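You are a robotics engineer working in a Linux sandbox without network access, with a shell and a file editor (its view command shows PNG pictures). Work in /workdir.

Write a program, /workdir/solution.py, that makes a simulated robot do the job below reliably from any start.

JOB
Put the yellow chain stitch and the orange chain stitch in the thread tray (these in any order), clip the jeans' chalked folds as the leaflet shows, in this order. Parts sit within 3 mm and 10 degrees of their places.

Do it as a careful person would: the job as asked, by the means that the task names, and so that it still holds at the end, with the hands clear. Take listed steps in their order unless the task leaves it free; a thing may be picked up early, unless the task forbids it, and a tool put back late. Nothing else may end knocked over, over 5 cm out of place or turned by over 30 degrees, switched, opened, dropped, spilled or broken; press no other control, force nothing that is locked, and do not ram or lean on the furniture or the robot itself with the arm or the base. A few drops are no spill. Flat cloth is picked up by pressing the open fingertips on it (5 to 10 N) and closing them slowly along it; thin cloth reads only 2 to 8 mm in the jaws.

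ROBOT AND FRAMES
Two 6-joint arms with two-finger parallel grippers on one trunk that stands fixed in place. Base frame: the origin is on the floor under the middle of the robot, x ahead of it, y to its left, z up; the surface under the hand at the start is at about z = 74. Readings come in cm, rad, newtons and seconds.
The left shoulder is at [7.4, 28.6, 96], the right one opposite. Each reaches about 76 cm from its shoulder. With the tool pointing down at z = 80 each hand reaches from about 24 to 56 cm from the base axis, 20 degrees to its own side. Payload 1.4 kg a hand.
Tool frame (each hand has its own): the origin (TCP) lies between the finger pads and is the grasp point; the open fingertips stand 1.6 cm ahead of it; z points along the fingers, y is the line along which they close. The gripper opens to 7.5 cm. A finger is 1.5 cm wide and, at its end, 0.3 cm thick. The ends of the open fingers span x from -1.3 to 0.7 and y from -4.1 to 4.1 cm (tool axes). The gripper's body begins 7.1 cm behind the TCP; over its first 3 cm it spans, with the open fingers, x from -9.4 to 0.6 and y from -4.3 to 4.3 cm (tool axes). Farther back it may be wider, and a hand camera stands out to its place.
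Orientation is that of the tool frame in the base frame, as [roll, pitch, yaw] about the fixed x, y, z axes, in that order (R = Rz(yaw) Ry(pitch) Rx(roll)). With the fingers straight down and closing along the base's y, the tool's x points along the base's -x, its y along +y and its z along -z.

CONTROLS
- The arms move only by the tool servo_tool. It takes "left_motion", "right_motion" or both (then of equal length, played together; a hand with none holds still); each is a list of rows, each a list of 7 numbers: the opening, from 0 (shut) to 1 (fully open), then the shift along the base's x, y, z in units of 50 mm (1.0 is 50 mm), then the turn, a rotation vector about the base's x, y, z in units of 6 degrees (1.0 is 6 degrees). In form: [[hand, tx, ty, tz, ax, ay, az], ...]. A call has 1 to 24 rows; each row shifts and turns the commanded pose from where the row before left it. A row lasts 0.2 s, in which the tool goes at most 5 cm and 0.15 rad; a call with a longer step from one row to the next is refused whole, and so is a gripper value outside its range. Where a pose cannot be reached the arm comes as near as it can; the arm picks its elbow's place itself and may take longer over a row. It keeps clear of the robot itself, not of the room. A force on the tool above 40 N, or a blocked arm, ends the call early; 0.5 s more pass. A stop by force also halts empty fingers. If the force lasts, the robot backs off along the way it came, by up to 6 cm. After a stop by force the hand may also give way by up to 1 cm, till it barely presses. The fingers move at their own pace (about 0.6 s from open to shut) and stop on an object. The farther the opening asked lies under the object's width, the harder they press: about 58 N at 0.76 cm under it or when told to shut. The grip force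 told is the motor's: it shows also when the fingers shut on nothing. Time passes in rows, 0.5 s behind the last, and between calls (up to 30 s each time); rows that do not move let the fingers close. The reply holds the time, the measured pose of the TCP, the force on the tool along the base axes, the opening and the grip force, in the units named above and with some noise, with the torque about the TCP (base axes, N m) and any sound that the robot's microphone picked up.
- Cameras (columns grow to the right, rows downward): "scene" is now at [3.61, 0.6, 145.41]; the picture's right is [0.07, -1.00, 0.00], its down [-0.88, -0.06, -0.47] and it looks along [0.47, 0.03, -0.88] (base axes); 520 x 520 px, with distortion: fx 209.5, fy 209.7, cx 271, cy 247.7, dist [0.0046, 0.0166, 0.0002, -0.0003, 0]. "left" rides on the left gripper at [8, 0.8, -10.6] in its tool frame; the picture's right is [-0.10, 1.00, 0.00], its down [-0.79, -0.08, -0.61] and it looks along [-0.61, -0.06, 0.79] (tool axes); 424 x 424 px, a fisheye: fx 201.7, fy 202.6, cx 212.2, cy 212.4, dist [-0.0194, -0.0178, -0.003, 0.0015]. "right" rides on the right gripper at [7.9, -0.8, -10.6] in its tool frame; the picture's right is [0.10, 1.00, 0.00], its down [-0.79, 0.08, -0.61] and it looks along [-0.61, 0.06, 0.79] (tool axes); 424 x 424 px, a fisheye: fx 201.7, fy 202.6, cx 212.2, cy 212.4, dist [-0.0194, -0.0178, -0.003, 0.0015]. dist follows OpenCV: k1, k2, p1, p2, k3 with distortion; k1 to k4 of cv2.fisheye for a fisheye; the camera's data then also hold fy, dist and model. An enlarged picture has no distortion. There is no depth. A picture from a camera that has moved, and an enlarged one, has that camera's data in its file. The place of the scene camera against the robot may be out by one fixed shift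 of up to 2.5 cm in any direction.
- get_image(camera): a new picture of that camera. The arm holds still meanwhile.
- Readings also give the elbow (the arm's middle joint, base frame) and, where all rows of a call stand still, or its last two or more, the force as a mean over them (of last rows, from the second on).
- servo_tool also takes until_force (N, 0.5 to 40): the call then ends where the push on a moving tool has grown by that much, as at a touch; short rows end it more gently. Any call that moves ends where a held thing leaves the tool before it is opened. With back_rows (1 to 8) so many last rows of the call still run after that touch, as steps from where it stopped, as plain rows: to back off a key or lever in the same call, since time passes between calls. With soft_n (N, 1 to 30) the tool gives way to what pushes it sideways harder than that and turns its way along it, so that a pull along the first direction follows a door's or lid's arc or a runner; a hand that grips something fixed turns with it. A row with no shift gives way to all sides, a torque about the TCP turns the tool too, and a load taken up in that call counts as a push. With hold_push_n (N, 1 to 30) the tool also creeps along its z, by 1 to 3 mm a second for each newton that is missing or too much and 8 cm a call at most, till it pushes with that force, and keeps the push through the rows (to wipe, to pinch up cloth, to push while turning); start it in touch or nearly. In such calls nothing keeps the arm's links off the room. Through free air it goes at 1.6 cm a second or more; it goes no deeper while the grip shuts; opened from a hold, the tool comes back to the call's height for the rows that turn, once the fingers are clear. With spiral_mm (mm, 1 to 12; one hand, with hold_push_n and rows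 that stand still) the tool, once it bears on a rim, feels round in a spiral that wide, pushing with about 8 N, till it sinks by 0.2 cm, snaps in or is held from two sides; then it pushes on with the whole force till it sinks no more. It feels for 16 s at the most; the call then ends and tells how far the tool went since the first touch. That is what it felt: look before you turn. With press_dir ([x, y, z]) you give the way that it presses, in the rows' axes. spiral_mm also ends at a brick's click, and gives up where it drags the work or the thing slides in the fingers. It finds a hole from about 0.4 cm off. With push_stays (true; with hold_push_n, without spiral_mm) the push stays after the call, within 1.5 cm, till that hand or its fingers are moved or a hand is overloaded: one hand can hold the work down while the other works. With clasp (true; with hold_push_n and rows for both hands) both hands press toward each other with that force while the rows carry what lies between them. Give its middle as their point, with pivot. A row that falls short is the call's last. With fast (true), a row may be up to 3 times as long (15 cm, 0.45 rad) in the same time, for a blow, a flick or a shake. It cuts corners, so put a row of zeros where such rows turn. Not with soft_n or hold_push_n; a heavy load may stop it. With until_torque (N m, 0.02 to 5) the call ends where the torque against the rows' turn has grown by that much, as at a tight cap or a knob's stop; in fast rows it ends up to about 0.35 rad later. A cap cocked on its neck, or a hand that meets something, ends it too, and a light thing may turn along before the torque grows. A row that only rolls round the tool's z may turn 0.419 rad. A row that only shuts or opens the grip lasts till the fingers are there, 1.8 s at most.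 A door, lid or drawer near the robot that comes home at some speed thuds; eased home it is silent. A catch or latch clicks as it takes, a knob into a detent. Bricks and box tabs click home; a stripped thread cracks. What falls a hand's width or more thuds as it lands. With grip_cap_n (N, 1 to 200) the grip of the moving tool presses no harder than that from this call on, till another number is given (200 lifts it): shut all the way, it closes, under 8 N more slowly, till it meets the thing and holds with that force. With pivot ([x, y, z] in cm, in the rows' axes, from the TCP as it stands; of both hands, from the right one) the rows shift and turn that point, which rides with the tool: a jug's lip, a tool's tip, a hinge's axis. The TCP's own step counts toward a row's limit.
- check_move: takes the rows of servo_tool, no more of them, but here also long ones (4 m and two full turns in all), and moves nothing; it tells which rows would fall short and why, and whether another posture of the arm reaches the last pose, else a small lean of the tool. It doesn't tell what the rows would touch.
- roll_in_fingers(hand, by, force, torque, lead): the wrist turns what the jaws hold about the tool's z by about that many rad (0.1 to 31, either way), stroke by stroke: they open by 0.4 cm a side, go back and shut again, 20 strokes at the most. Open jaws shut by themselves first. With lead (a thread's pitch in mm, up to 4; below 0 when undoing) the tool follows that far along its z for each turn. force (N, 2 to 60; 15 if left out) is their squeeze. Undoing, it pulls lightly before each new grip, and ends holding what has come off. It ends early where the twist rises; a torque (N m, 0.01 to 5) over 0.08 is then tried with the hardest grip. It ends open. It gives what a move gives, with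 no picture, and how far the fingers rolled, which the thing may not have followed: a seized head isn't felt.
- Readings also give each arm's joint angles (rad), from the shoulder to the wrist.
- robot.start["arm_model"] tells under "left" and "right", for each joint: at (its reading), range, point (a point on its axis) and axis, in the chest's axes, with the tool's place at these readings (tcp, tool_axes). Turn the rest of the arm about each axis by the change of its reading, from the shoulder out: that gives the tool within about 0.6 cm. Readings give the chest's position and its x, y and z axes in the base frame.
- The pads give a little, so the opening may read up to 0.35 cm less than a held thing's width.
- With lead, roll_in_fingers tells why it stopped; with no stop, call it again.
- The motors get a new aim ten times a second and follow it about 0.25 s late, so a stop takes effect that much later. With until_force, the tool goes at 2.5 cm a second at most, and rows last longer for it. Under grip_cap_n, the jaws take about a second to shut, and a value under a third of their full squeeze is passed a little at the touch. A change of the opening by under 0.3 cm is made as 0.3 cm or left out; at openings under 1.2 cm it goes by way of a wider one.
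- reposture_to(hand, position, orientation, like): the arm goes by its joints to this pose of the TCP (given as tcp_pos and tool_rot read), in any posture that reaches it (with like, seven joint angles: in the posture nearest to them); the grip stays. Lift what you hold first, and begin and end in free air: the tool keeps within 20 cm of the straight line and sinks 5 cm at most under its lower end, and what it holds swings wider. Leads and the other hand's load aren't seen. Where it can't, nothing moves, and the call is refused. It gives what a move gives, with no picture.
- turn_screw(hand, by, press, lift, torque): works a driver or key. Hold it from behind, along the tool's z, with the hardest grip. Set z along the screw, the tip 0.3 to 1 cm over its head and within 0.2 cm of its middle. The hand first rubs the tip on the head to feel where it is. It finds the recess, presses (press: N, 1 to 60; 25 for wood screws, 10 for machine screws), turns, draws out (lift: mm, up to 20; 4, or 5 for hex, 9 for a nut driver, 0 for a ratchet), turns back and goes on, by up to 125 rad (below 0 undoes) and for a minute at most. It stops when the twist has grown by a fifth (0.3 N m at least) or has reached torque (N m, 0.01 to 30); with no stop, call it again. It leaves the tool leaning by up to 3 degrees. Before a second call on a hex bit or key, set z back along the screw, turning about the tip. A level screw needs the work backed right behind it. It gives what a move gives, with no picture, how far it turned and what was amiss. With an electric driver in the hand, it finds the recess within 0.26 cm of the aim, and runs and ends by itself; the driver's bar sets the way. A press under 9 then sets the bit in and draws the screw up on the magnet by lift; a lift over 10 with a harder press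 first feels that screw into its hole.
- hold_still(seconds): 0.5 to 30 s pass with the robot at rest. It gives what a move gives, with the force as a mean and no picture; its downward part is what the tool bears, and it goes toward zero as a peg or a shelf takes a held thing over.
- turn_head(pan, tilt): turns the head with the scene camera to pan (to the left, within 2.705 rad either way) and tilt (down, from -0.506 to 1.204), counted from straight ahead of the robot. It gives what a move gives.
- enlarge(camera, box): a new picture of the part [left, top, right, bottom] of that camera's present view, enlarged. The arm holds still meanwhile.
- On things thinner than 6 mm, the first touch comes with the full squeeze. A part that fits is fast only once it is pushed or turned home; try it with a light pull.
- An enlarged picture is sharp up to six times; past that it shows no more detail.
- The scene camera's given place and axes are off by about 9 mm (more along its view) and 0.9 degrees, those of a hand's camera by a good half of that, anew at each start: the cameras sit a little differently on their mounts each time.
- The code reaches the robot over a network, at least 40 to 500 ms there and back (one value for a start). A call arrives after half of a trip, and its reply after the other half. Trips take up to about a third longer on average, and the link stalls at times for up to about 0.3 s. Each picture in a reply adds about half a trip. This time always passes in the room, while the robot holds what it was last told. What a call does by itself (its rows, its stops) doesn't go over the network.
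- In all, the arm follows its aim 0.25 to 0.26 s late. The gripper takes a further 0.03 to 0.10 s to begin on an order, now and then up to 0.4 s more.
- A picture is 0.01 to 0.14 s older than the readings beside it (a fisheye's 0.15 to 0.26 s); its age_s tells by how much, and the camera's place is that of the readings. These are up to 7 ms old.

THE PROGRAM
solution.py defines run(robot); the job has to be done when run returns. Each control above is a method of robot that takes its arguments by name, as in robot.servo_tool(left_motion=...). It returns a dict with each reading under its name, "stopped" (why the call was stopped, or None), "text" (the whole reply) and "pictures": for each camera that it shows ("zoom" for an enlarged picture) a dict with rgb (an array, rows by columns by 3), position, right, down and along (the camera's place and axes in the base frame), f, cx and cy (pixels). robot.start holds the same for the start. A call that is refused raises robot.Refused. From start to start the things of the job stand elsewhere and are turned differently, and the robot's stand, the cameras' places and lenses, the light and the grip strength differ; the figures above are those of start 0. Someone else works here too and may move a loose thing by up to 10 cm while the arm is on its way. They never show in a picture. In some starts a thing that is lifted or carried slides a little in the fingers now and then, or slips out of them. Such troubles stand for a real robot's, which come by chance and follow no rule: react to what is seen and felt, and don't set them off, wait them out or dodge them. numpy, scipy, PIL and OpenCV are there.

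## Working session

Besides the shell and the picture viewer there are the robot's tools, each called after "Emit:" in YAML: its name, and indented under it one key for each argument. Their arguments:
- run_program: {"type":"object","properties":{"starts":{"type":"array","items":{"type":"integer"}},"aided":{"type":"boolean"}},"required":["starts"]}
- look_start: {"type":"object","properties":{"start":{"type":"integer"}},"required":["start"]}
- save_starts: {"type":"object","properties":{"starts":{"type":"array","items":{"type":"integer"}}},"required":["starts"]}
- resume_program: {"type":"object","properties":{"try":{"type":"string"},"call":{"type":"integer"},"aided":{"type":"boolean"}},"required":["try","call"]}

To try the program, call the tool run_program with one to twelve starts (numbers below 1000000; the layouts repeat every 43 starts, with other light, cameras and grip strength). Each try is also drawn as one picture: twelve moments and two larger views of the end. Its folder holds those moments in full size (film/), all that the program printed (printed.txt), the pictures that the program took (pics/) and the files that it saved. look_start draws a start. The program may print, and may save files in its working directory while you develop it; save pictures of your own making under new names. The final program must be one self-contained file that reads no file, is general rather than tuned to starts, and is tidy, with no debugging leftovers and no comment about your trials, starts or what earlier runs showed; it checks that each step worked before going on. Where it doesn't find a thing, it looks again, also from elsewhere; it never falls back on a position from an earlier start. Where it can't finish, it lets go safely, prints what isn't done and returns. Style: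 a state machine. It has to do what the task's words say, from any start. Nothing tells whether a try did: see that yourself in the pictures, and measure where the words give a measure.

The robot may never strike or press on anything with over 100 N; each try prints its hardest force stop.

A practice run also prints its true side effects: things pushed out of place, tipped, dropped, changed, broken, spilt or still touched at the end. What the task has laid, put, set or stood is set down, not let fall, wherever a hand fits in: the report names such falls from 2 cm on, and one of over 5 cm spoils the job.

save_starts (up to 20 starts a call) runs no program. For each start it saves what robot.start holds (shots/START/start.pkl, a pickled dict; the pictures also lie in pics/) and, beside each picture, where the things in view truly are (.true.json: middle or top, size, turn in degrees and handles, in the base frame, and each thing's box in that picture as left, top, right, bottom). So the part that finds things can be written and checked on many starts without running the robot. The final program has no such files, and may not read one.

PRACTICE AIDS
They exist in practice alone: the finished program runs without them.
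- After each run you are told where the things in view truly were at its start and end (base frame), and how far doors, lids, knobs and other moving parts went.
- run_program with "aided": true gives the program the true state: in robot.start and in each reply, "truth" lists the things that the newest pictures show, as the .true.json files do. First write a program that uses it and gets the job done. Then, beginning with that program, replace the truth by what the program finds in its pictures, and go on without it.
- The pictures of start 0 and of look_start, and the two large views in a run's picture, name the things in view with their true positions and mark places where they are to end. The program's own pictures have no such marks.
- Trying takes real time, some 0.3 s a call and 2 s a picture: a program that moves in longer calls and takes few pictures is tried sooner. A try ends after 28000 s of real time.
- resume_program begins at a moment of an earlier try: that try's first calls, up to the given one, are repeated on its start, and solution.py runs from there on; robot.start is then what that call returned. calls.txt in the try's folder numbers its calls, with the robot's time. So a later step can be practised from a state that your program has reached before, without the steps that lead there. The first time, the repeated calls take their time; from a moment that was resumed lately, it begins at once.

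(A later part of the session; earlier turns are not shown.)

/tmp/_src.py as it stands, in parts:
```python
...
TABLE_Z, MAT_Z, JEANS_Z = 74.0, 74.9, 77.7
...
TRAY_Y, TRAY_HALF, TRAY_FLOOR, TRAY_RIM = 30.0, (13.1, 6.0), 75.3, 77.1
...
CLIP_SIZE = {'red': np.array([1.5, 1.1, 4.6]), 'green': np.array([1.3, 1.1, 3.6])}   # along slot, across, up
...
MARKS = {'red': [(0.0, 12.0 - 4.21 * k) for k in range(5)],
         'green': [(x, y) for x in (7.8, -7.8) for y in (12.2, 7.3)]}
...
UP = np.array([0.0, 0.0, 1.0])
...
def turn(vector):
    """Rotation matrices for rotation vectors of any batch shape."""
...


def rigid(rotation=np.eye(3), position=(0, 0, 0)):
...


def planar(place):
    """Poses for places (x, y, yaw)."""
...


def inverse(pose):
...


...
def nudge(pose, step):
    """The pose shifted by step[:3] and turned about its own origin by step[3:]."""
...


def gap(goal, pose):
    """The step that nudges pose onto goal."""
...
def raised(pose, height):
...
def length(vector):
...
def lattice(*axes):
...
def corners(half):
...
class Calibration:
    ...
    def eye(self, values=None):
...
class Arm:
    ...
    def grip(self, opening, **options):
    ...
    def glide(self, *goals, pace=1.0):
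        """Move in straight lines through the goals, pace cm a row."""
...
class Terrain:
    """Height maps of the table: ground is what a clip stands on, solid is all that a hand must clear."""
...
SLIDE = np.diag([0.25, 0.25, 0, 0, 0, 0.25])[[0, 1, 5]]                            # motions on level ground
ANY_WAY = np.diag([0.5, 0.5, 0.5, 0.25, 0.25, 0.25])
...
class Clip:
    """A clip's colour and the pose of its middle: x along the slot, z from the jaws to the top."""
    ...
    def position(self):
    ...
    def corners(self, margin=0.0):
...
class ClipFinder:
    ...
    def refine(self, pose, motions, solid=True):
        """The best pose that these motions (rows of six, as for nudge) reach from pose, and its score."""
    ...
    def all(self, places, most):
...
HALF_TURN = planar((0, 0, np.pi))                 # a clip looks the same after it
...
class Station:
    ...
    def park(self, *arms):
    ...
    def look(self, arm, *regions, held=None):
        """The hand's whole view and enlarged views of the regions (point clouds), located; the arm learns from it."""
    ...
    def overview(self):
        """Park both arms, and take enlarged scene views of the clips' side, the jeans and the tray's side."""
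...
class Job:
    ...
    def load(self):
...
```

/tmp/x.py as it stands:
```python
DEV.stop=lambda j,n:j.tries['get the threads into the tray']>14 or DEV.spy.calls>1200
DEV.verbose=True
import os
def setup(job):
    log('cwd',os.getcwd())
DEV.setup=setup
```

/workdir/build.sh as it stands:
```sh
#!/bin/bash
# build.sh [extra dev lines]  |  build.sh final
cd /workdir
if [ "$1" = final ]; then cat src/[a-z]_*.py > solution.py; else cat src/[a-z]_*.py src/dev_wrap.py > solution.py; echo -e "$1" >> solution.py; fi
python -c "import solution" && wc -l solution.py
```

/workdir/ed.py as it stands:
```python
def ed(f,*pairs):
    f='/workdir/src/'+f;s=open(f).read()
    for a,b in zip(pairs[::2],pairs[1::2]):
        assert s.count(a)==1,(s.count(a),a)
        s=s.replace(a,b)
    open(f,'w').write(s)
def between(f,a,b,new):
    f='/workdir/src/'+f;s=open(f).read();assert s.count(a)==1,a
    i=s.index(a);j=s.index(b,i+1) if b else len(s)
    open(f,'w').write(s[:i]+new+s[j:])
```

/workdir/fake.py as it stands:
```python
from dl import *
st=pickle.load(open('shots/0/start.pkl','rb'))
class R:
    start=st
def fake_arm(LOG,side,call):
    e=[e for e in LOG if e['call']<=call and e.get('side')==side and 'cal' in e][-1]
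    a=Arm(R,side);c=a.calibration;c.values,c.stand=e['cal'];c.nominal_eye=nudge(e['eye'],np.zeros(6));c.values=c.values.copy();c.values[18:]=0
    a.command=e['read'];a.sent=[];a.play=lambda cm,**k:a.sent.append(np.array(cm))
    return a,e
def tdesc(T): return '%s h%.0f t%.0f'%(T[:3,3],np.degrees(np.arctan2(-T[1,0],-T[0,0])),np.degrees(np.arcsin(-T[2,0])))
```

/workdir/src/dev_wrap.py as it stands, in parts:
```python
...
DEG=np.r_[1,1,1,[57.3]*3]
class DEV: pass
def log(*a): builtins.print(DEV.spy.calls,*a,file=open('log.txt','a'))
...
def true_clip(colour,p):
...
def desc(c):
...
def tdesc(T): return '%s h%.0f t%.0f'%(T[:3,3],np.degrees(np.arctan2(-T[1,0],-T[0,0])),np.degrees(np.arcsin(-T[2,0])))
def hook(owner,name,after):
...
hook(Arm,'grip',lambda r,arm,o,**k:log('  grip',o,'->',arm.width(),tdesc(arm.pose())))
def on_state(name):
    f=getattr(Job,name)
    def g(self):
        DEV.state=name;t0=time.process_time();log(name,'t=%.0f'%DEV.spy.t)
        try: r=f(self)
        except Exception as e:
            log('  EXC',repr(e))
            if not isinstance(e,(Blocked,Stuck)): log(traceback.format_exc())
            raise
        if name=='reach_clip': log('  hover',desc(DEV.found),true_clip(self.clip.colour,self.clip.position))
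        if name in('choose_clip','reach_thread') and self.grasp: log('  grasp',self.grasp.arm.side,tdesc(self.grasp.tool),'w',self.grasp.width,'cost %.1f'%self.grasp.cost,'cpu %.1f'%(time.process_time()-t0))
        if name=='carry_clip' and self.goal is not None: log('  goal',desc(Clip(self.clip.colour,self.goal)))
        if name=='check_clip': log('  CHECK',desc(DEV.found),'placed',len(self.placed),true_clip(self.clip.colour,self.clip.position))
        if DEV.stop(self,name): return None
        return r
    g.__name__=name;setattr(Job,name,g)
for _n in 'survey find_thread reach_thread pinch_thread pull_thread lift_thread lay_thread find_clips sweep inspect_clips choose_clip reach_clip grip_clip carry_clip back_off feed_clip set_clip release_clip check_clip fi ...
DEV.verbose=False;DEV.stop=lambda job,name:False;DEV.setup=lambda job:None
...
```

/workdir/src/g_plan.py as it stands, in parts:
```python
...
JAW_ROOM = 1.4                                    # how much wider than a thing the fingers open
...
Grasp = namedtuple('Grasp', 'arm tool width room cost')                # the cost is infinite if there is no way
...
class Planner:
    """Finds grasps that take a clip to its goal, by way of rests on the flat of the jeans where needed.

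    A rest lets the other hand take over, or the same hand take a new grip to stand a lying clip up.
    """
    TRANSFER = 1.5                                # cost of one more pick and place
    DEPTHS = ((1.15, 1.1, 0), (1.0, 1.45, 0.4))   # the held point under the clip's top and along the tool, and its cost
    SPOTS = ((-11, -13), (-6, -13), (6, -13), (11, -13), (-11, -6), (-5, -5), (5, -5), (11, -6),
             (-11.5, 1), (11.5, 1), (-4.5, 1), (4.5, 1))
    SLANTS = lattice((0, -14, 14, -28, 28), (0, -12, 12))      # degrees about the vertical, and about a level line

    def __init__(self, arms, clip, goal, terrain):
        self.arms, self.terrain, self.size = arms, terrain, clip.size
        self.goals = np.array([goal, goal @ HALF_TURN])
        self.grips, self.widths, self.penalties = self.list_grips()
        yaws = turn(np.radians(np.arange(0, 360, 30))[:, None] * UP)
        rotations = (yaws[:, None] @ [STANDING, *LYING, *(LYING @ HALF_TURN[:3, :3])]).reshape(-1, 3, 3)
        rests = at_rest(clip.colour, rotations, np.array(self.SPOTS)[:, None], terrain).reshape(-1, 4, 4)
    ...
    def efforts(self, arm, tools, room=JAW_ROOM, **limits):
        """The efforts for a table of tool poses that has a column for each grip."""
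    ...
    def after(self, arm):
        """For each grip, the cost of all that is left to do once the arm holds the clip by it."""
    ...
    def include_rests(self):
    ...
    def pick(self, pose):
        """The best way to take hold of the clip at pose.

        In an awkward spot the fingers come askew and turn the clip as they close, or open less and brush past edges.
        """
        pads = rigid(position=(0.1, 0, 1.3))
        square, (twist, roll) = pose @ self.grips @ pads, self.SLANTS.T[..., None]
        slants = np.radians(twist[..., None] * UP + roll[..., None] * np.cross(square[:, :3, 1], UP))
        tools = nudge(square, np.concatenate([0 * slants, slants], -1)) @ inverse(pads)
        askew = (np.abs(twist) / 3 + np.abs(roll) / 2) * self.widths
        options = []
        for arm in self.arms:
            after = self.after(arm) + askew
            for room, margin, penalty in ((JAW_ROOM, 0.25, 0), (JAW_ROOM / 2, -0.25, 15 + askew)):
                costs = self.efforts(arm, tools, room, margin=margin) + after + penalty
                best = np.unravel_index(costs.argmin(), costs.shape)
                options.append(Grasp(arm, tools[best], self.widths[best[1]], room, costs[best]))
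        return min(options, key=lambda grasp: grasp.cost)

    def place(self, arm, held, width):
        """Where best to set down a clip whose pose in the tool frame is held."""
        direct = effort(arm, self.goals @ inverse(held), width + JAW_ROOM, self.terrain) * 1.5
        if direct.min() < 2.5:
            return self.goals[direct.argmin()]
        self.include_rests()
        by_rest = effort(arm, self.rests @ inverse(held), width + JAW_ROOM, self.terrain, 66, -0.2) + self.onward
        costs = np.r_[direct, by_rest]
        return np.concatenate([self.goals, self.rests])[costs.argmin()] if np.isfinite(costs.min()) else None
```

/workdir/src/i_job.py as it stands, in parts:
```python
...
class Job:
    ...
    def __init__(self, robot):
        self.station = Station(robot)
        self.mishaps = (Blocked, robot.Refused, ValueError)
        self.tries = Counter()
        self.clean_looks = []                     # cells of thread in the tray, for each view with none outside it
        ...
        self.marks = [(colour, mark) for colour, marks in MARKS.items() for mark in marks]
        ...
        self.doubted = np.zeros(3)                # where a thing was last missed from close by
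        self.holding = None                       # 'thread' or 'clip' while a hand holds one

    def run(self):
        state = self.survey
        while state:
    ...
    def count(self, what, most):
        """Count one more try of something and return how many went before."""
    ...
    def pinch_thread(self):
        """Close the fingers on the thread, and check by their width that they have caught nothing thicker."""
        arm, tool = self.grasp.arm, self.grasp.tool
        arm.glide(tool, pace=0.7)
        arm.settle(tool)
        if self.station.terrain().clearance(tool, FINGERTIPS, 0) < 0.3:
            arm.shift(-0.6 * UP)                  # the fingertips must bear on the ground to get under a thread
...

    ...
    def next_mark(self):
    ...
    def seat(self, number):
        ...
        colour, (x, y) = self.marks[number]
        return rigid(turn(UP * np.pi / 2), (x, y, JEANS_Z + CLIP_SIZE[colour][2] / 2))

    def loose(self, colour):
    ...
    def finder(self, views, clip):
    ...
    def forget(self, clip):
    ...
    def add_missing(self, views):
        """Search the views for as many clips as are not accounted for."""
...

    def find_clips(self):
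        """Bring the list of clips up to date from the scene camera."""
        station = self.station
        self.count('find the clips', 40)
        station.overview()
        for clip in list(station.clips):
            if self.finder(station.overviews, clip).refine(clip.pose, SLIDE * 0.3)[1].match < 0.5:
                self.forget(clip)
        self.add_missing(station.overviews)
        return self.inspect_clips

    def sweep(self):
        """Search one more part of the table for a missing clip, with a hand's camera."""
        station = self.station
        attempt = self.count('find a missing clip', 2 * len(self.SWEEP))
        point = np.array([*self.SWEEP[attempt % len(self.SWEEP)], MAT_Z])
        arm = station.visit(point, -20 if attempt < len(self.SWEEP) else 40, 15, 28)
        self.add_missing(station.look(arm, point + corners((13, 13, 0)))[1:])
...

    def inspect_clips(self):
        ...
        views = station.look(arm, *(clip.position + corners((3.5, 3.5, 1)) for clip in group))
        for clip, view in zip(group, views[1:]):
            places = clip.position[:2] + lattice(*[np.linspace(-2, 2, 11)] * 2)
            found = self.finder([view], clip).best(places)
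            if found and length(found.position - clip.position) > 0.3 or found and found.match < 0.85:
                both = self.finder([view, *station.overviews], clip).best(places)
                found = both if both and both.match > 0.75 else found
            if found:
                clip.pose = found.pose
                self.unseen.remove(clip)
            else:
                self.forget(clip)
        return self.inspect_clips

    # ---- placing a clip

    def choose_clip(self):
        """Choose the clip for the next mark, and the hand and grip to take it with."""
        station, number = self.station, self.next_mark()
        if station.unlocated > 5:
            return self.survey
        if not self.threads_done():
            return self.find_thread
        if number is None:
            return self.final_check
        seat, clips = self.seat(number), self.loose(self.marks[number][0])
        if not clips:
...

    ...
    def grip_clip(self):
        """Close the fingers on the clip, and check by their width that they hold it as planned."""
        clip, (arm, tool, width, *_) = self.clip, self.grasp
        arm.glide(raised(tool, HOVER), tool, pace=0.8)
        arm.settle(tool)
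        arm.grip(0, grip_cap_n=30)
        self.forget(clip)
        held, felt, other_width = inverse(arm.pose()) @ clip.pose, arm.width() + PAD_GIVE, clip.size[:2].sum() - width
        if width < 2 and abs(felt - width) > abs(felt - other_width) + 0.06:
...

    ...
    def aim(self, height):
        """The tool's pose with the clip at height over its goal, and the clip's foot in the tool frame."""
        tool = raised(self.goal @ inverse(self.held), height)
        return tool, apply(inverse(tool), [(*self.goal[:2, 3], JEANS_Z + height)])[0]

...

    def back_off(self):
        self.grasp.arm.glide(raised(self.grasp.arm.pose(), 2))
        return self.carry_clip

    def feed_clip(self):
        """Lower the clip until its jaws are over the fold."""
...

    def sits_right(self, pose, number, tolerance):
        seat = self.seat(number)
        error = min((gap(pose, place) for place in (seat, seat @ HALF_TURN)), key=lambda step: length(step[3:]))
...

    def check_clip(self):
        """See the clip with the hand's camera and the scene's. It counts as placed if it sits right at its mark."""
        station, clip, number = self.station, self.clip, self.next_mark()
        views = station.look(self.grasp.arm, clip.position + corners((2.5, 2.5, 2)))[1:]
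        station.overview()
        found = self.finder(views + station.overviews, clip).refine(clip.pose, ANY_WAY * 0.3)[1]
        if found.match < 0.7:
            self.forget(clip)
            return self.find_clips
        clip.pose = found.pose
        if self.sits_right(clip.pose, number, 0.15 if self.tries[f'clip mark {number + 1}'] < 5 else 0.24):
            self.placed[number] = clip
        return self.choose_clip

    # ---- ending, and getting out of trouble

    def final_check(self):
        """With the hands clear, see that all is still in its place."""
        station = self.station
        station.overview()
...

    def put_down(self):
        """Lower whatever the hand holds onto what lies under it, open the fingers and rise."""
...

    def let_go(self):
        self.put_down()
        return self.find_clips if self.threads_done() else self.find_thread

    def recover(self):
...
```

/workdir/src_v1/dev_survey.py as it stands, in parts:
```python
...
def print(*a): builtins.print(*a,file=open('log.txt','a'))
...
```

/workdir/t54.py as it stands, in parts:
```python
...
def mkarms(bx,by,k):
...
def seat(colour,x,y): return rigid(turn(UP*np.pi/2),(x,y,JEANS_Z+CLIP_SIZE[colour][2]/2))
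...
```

```bash
cd /workdir && python - <<'EOF'
from t54 import *
O=pickle.load(open('/tmp/cov.pkl','rb'))
for bx,by,gi,kind,pose,cost,side,tool,w in O:
    if np.isinf(cost): print(bx,by,gi,kind,pose[:3,3],'base',(pose[:2,3]+(bx,by)).round(1),'L%.0f%s'%(np.degrees(np.arctan2(pose[1,2],pose[0,2])),'w' if abs(pose[2,1])>.7 else 'n'))
EOF
```

```text
35.5 1 3 edge [-15.84 -38.97  74.55] base [ 19.7 -38. ] L-63w
35.5 1 3 edge [-15.79 -39.22  74.55] base [ 19.7 -38.2] L-63w
35.5 6 3 edge [-16.41 -39.09  74.65] base [ 19.1 -33.1] L-80n
35.5 6 3 edge [-14.78 -38.96  74.55] base [ 20.7 -33. ] L-100w
35.5 11 3 edge [-16.36 -39.17  74.55] base [ 19.1 -28.2] L-109w
35.5 11 3 edge [-16.12 -38.87  74.65] base [ 19.4 -27.9] L-70n
50.5 6 3 lie [ 13.73 -37.77  74.65] base [ 64.2 -31.8] L-1n
55.5 -9 3 edge [  9.86 -39.76  74.55] base [ 65.4 -48.8] L-75w
55.5 -4 0 lie [ 10.34 -37.96  74.65] base [ 65.8 -42. ] L8n
55.5 -4 3 edge [ 12.13 -39.57  74.55] base [ 67.6 -43.6] L-104w
55.5 -4 3 edge [ 12.   -39.06  74.65] base [ 67.5 -43.1] L-110n
55.5 -4 3 edge [ 11.04 -39.31  74.55] base [ 66.5 -43.3] L-78w
55.5 6 3 edge [ 13.29 -39.    74.65] base [ 68.8 -33. ] L-57n
55.5 11 3 edge [ 12.67 -39.66  74.55] base [ 68.2 -28.7] L-64w
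55.5 11 3 lie [ 13.74 -26.45  75.55] base [ 69.2 -15.5] L168n
```

```bash
cd /workdir && python - <<'EOF'
from ed import *
between('g_plan.py','        pads = rigid(','    def place(self','''        pads, afters = rigid(position=(0.1, 0, 1.3)), {arm: self.after(arm) for arm in self.arms}
        square, best = pose @ self.grips @ pads, Grasp(None, None, 0, 0, np.inf)
        for (room, margin, penalty), (twist, roll) in itertools.product(self.FITS, self.SLANTS):
            slants = np.radians(twist * UP + roll * np.cross(square[:, :3, 1], UP))
            tools, opened = nudge(square, np.c_[0 * slants, slants]) @ inverse(pads), room + abs(twist) / 35
            for arm in self.arms:
                costs = afters[arm] + penalty + (abs(twist) / 3 + abs(roll) / 2) * self.widths
                if costs.min() < best.cost:
                    costs += self.efforts(arm, tools[None], opened, margin=margin)[0]
                    k = costs.argmin()
                    best = Grasp(arm, tools[k], self.widths[k], opened, costs[k]) if costs[k] < best.cost else best
        return best

''')
ed('g_plan.py','''    SLANTS = ''','''    FITS = ((JAW_ROOM, 0.25, 0), (JAW_ROOM / 2, -0.25, 15))    # room in the jaws, margin beside the fingers, cost
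    SLANTS = ''')
EOF
cat > t60.py <<'EOF'
from t54 import *
O=pickle.load(open('/tmp/cov.pkl','rb'));tray=planar((0,TRAY_Y,0));reds=[Clip('red',seat('red',*m)) for m in MARKS['red']]
for bx,by,k in ((35.5,1,2),(55.5,-4,21)):
  A=mkarms(bx,by,k)
  for gi in (0,3):
    T=Terrain(tray,np.eye(4),reds+[Clip('green',seat('green',*m)) for m in MARKS['green'][:gi]])
    t0=time.time();P=Planner(A,Clip('green',np.eye(4)),seat('green',*MARKS['green'][gi]),T);P.include_rests();print('rests',time.time()-t0,[np.isfinite(P.after(a)).sum() for a in A])
    for o in O:
        if o[:2]==(bx,by) and o[5]>20:
            t0=time.time();g=P.pick(o[4]);print(bx,by,gi,o[2],o[4][:3,3],'%.1f %.1f'%(o[5],g.cost),g.arm and (tdesc(g.tool),g.width,g.room,'roll %.0f'%np.degrees(np.arcsin(g.tool[2,1]))),'%.1fs'%(time.time()-t0))
EOF
python t60.py
```

```text
rests 3.912003517150879 [np.int64(324), np.int64(336)]
35.5 1 0 0 [-13.7  -39.03  74.55] 24.6 24.6 ('[-13.73 -39.5   75.95] h37 t-12', np.float64(1.3), np.float64(2.2), 'roll 0') 0.2s
35.5 1 0 0 [-16.2  -39.77  74.55] 96.1 62.5 ('[-15.75 -39.84  75.88] h-7 t-15', np.float64(3.6), np.float64(1.5), 'roll -0') 0.3s
35.5 1 0 3 [-15.84 -38.97  74.55] inf inf None 0.3s
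35.5 1 0 3 [-16.09 -39.62  74.55] 64.3 46.4 ('[-15.64 -39.72  75.88] h-12 t-15', np.float64(3.6), np.float64(1.1), 'roll -0') 0.3s
35.5 1 0 3 [-15.79 -39.22  74.55] inf inf None 0.3s
rests 3.763775587081909 [np.int64(324), np.int64(336)]
35.5 1 3 0 [-13.7  -39.03  74.55] 24.6 25.9 ('[-13.73 -39.5   75.95] h37 t-12', np.float64(1.3), np.float64(2.2), 'roll 0') 0.2s
35.5 1 3 0 [-16.2  -39.77  74.55] 96.1 63.6 ('[-15.75 -39.84  75.88] h-7 t-15', np.float64(3.6), np.float64(1.5), 'roll -0') 0.3s
35.5 1 3 3 [-15.84 -38.97  74.55] inf inf None 0.3s
35.5 1 3 3 [-16.09 -39.62  74.55] 64.3 47.5 ('[-15.64 -39.72  75.88] h-12 t-15', np.float64(3.6), np.float64(1.1), 'roll -0') 0.3s
35.5 1 3 3 [-15.79 -39.22  74.55] inf inf None 0.3s
rests 3.58376407623291 [np.int64(332), np.int64(340)]
55.5 -4 0 0 [  9.54 -39.63  74.65] 21.9 21.9 ('[  8.43 -41.    75.69] h37 t48', np.float64(1.1), np.float64(2.2), 'roll 0') 0.2s
55.5 -4 0 0 [  7.07 -39.89  74.55] 24.4 24.4 ('[  6.19 -41.32  75.66] h-136 t-36', np.float64(1.3), np.float64(2.2), 'roll -0') 0.2s
55.5 -4 0 0 [ 10.34 -37.96  74.65] inf inf None 0.2s
55.5 -4 0 0 [  7.3  -38.93  74.65] 24.8 24.8 ('[  6.89 -39.46  76.05] h94 t-7', np.float64(1.1), np.float64(1.7999999999999998), 'roll -12') 0.2s
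55.5 -4 0 0 [ 10.16 -41.49  74.65] 25.4 25.4 ('[ 10.   -41.04  75.96] h-131 t-19', np.float64(1.1), np.float64(1.7999999999999998), 'roll 12') 0.2s
55.5 -4 0 3 [ -8.47 -26.62  75.55] 25.9 30.3 ('[ -8.44 -26.71  76.95] h-75 t0', np.float64(3.6), np.float64(0.7), 'roll 0') 0.1s
55.5 -4 0 3 [ 12.13 -39.57  74.55] inf inf None 0.3s
55.5 -4 0 3 [ 12.   -39.06  74.65] inf inf None 0.3s
55.5 -4 0 3 [ 11.04 -39.31  74.55] inf inf None 0.3s
55.5 -4 0 3 [ 10.23 -39.86  74.55] 28.8 29.6 ('[  9.62 -39.77  75.81] h-8 t30', np.float64(3.6), np.float64(0.7), 'roll -0') 0.2s
55.5 -4 0 3 [ -1.4  -30.65  75.55] 25.5 29.9 ('[ -1.45 -30.39  76.93] h-81 t15', np.float64(3.6), np.float64(0.7), 'roll -0') 0.1s
rests 3.582758903503418 [np.int64(332), np.int64(340)]
55.5 -4 3 0 [  9.54 -39.63  74.65] 21.9 18.7 ('[  8.43 -41.    75.69] h37 t48', np.float64(1.1), np.float64(2.2), 'roll 0') 0.2s
55.5 -4 3 0 [  7.07 -39.89  74.55] 24.4 20.0 ('[  6.19 -41.32  75.66] h-136 t-36', np.float64(1.3), np.float64(2.2), 'roll -0') 0.2s
55.5 -4 3 0 [ 10.34 -37.96  74.65] inf inf None 0.2s
55.5 -4 3 0 [  7.3  -38.93  74.65] 24.8 20.4 ('[  6.89 -39.46  76.05] h94 t-7', np.float64(1.1), np.float64(1.7999999999999998), 'roll -12') 0.2s
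55.5 -4 3 0 [ 10.16 -41.49  74.65] 25.4 21.0 ('[ 10.   -41.04  75.96] h-131 t-19', np.float64(1.1), np.float64(1.7999999999999998), 'roll 12') 0.3s
55.5 -4 3 3 [ -8.47 -26.62  75.55] 25.9 25.9 ('[ -8.44 -26.71  76.95] h-75 t0', np.float64(3.6), np.float64(0.7), 'roll 0') 0.2s
55.5 -4 3 3 [ 12.13 -39.57  74.55] inf inf None 0.3s
55.5 -4 3 3 [ 12.   -39.06  74.65] inf inf None 0.3s
55.5 -4 3 3 [ 11.04 -39.31  74.55] inf inf None 0.3s
55.5 -4 3 3 [ 10.23 -39.86  74.55] 28.8 28.8 ('[  9.62 -39.77  75.81] h-8 t30', np.float64(3.6), np.float64(0.7), 'roll -0') 0.2s
55.5 -4 3 3 [ -1.4  -30.65  75.55] 25.5 25.5 ('[ -1.45 -30.39  76.93] h-81 t15', np.float64(3.6), np.float64(0.7), 'roll -0') 0.1s
```

```bash
cd /workdir && python - <<'EOF'
from ed import *
ed('i_job.py','''        self.holding = None                       # 'thread' or 'clip' while a hand holds one
''','''        self.holding = None                       # 'thread' or 'clip' while a hand holds one
        self.reviewed = False                     # whether all clips have been seen since anything was last touched
        self.drift = Counter()                    # how far along the fold each hand's clips end from its aim
''',
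'''        return rigid(turn(UP * np.pi / 2), (x, y, JEANS_Z + CLIP_SIZE[colour][2] / 2))
''','''        return self.station.jeans @ rigid(turn(UP * np.pi / 2), (x, y, JEANS_Z + CLIP_SIZE[colour][2] / 2))

    def off_seat(self, pose, number):
        """The step from a mark's seat to a clip's pose."""
        seat = self.seat(number)
        return min((gap(pose, place) for place in (seat, seat @ HALF_TURN)), key=lambda step: length(step[3:]))

    def sits_right(self, pose, number, tolerance):
        error = self.off_seat(pose, number)
        return (np.abs(error[:3]) < (0.27, tolerance, 0.27)).all() and length(error[3:]) < 0.13

    def judge(self, clip, number, views):
        """Fit a clip's whole pose to a hand's views and the scene's. It counts as placed if it sits right at the mark.

        Tells whether the views show the clip.
        """
        found = self.finder(views + self.station.overviews, clip).refine(clip.pose, ANY_WAY * 0.3)[1]
        if found.match > 0.6:
            clip.pose = found.pose
            if self.sits_right(clip.pose, number, 0.18 if self.tries[f'clip mark {number + 1}'] < 5 else 0.24):
                self.placed[number] = clip
        return found.match > 0.6
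''')
between('i_job.py','    def find_clips(self)','    def sweep(self)','''    def find_clips(self):
        """Bring the list of clips up to date from the scene camera. A placed clip that seems amiss is inspected."""
        station = self.station
        self.count('find the clips', 40)
        station.overview()
        self.reviewed = True
        for number, clip in list(self.placed.items()):
            found = self.finder(station.overviews, clip).refine(clip.pose, SLIDE[1:2])[1]
            if found.match < 0.45 or not self.sits_right(found.pose, number, 0.28):
                self.unseen.append(self.placed.pop(number))
        for clip in [clip for clip in station.clips if clip not in [*self.placed.values(), *self.unseen]]:
            if self.finder(station.overviews, clip).refine(clip.pose, SLIDE * 0.3)[1].match < 0.5:
                self.forget(clip)
        self.add_missing(station.overviews)
        return self.inspect_clips

''')
between('i_job.py','''        for clip, view in zip(group, views[1:]):''','''    # ---- placing a clip''','''        for clip, view in zip(group, views[1:]):
            self.unseen.remove(clip)
            self.inspect(clip, view)
        return self.inspect_clips

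    def inspect(self, clip, view):
        """Find a clip anew in a close view, or forget it. One that stands at a free mark is judged there."""
        places = clip.position[:2] + lattice(*[np.linspace(-2, 2, 11)] * 2)
        found = self.finder([view], clip).best(places)
        if not found:
            return self.forget(clip)
        if length(found.position - clip.position) > 0.3 or found.match < 0.85:
            both = self.finder([view, *self.station.overviews], clip).best(places)
            found = both if both and both.match > 0.75 else found
        clip.pose = found.pose
        for number, (colour, _) in enumerate(self.marks):
            error = self.off_seat(found.pose, number)
            if colour == clip.colour and number not in self.placed and length(error * (1, 1, 1, 2, 2, 2)) < 1:
                clip.pose = nudge(self.seat(number), error * (1, 1, 1, 0, 0, 0))
                self.judge(clip, number, [view])

''')
ed('i_job.py','''            return self.final_check
''','''            return self.finish if self.reviewed else self.find_clips
''','''        arm.grip(0, grip_cap_n=30)
        self.forget(clip)
''','''        arm.grip(0, grip_cap_n=30)
        self.forget(clip)
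''','''        clip, (arm, tool, width, *_) = self.clip, self.grasp
''','''        clip, (arm, tool, width, *_) = self.clip, self.grasp
        self.reviewed = False
''','''        arm, tool = self.grasp.arm, self.grasp.tool
        arm.glide(tool, pace=0.7)
''','''        arm, tool = self.grasp.arm, self.grasp.tool
        self.reviewed = False
        arm.glide(tool, pace=0.7)
''','''        tool = raised(self.goal @ inverse(self.held), height)
        return tool''','''        tool = rigid(position=(0, -self.drift[self.grasp.arm], height)) @ self.goal @ inverse(self.held)
        return tool''','''    def back_off(self):
        self.grasp.arm.glide(raised(self.grasp.arm.pose(), 2))
''','''    def back_off(self):
        arm = self.grasp.arm
        arm.setbacks.append(arm.pose())
        arm.glide(raised(arm.pose(), 2))
''','''    def let_go(self):
        self.put_down()
''','''    def let_go(self):
        self.grasp.arm.setbacks.append(self.grasp.arm.pose())
        self.put_down()
''')
between('i_job.py','''    def sits_right(self, pose, number, tolerance):
        seat''','    def put_down(self)','''    def check_clip(self):
        """See where the clip has ended up, and learn from it how to aim the next one."""
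        station, arm, clip, number = self.station, self.grasp.arm, self.clip, self.next_mark()
        views = station.look(arm, clip.position + corners((2.5, 2.5, 2)))[1:]
        station.overview()
        if not self.judge(clip, number, views):
            self.forget(clip)
            return self.find_clips
        error = self.off_seat(clip.pose, number)
        if length(error) < 0.5:
            self.drift[arm] = np.clip(self.drift[arm] + 0.4 * error[1], -0.15, 0.15)
        return self.choose_clip

    # ---- ending, and getting out of trouble

    def finish(self):
        self.station.park(*self.station.arms)

''')
ed('dev_wrap.py','check_clip final_check let_go','check_clip finish let_go')
ed('dev_wrap.py',"def on_state(name):","hook(Job,'judge',lambda r,j,c,n,v:DEV.state!='check_clip' and log('  JUDGE',n,desc(DEV.found),'placed',sorted(j.placed),true_clip(c.colour,c.position)))\nhook(globals(),'follow_jeans',lambda r,*a:length(gap(r,np.eye(4))*(1,1,1,1,1,15))>.07 and log('  JEANS',(gap(r,np.eye(4))*DEG)[[0,1,5]]))\ndef on_state(name):")
ed('dev_wrap.py',"'w',self.grasp.width,'cost","'w',self.grasp.width,'room %.1f'%self.grasp.room,'cost")
ed('dev_wrap.py',"and self.grasp: log('  grasp'","and self.grasp and self.grasp.arm: log('  grasp'")
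EOF
grep -n "self.grasp\b" src/i_job.py | head -40
```

```text
26:        self.grasp = self.strand = self.clip = self.planner = self.held = self.goal = None
118:        self.grasp = thread_grasp(arm, strand, distance < distance.min() + 3, terrain)
119:        if not np.isfinite(self.grasp.cost):
123:        station.go(arm, raised(self.grasp.tool, HOVER))
124:        pinch = strand[length(strand - apply(self.grasp.tool, [PINCH])).argmin()]
130:        arm, tool = self.grasp.arm, self.grasp.tool
144:        arm, tool = self.grasp.arm, self.grasp.tool
154:        arm, tool, tray = self.grasp.arm, self.grasp.tool, self.station.tray
164:        station, arm, tray = self.station, self.grasp.arm, self.station.tray
173:        arm, path = self.grasp.arm, self.laying_path()
313:        self.grasp, self.planner = grasps[self.clip], planners[self.clip]
314:        if np.isfinite(self.grasp.cost):
322:        station, clip, (arm, tool, width, room, _) = self.station, self.clip, self.grasp
330:                self.grasp, clip.pose = self.grasp._replace(tool=found.pose @ inverse(clip.pose) @ tool), found.pose
338:        clip, (arm, tool, width, *_) = self.clip, self.grasp
349:        self.held, self.grasp, self.holding = squared_up(held), self.grasp._replace(width=width), 'clip'
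357:        arm = self.grasp.arm
359:        self.goal = self.planner.place(arm, self.held, self.grasp.width)
368:        station, arm, clip = self.station, self.grasp.arm, self.clip
380:        return self.holding == 'clip' and self.grasp.arm.width() > 0.6
384:        tool = rigid(position=(0, -self.drift[self.grasp.arm], height)) @ self.goal @ inverse(self.held)
392:        arm, (tool, foot) = self.grasp.arm, self.aim(height)
402:        arm = self.grasp.arm
409:        arm = self.grasp.arm
421:        arm = self.grasp.arm
432:        arm, clip = self.grasp.arm, self.clip
433:        arm.grip(self.grasp.width + JAW_ROOM)
441:        station, arm, clip, number = self.station, self.grasp.arm, self.clip, self.next_mark()
459:        arm = self.grasp.arm
469:        self.grasp.arm.setbacks.append(self.grasp.arm.pose())
480:        return self.let_go if self.grasp and not self.grasp.arm.parked else self.survey
```

```bash
cd /workdir && python - <<'EOF'
from ed import *
ed('g_plan.py','Grasp(None, None, 0, 0, np.inf)','Grasp(self.arms[0], pose, 0, 0, np.inf)')
EOF
./build.sh "$(cat /tmp/x.py)" && awk 'length>120' src/[a-z]_*.py; python -m pyflakes solution.py 2>&1 | head
```

```text
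1962 solution.py
    BALLS = np.array([(0, -3.7, 0.3, 2), (0, 3.7, 0.3, 2), (-4.4, 0, -7.5, 7.5), (8.5, 0, -11.8, 2.3)])   # round the hand
        cost = (((options - (heading, tilt, distance)) / (20, 10, 3)) ** 2).sum(1) + 1e3 * ~free + 4 * arm.shyness(poses)
python3.13: No module named pyflakes
```

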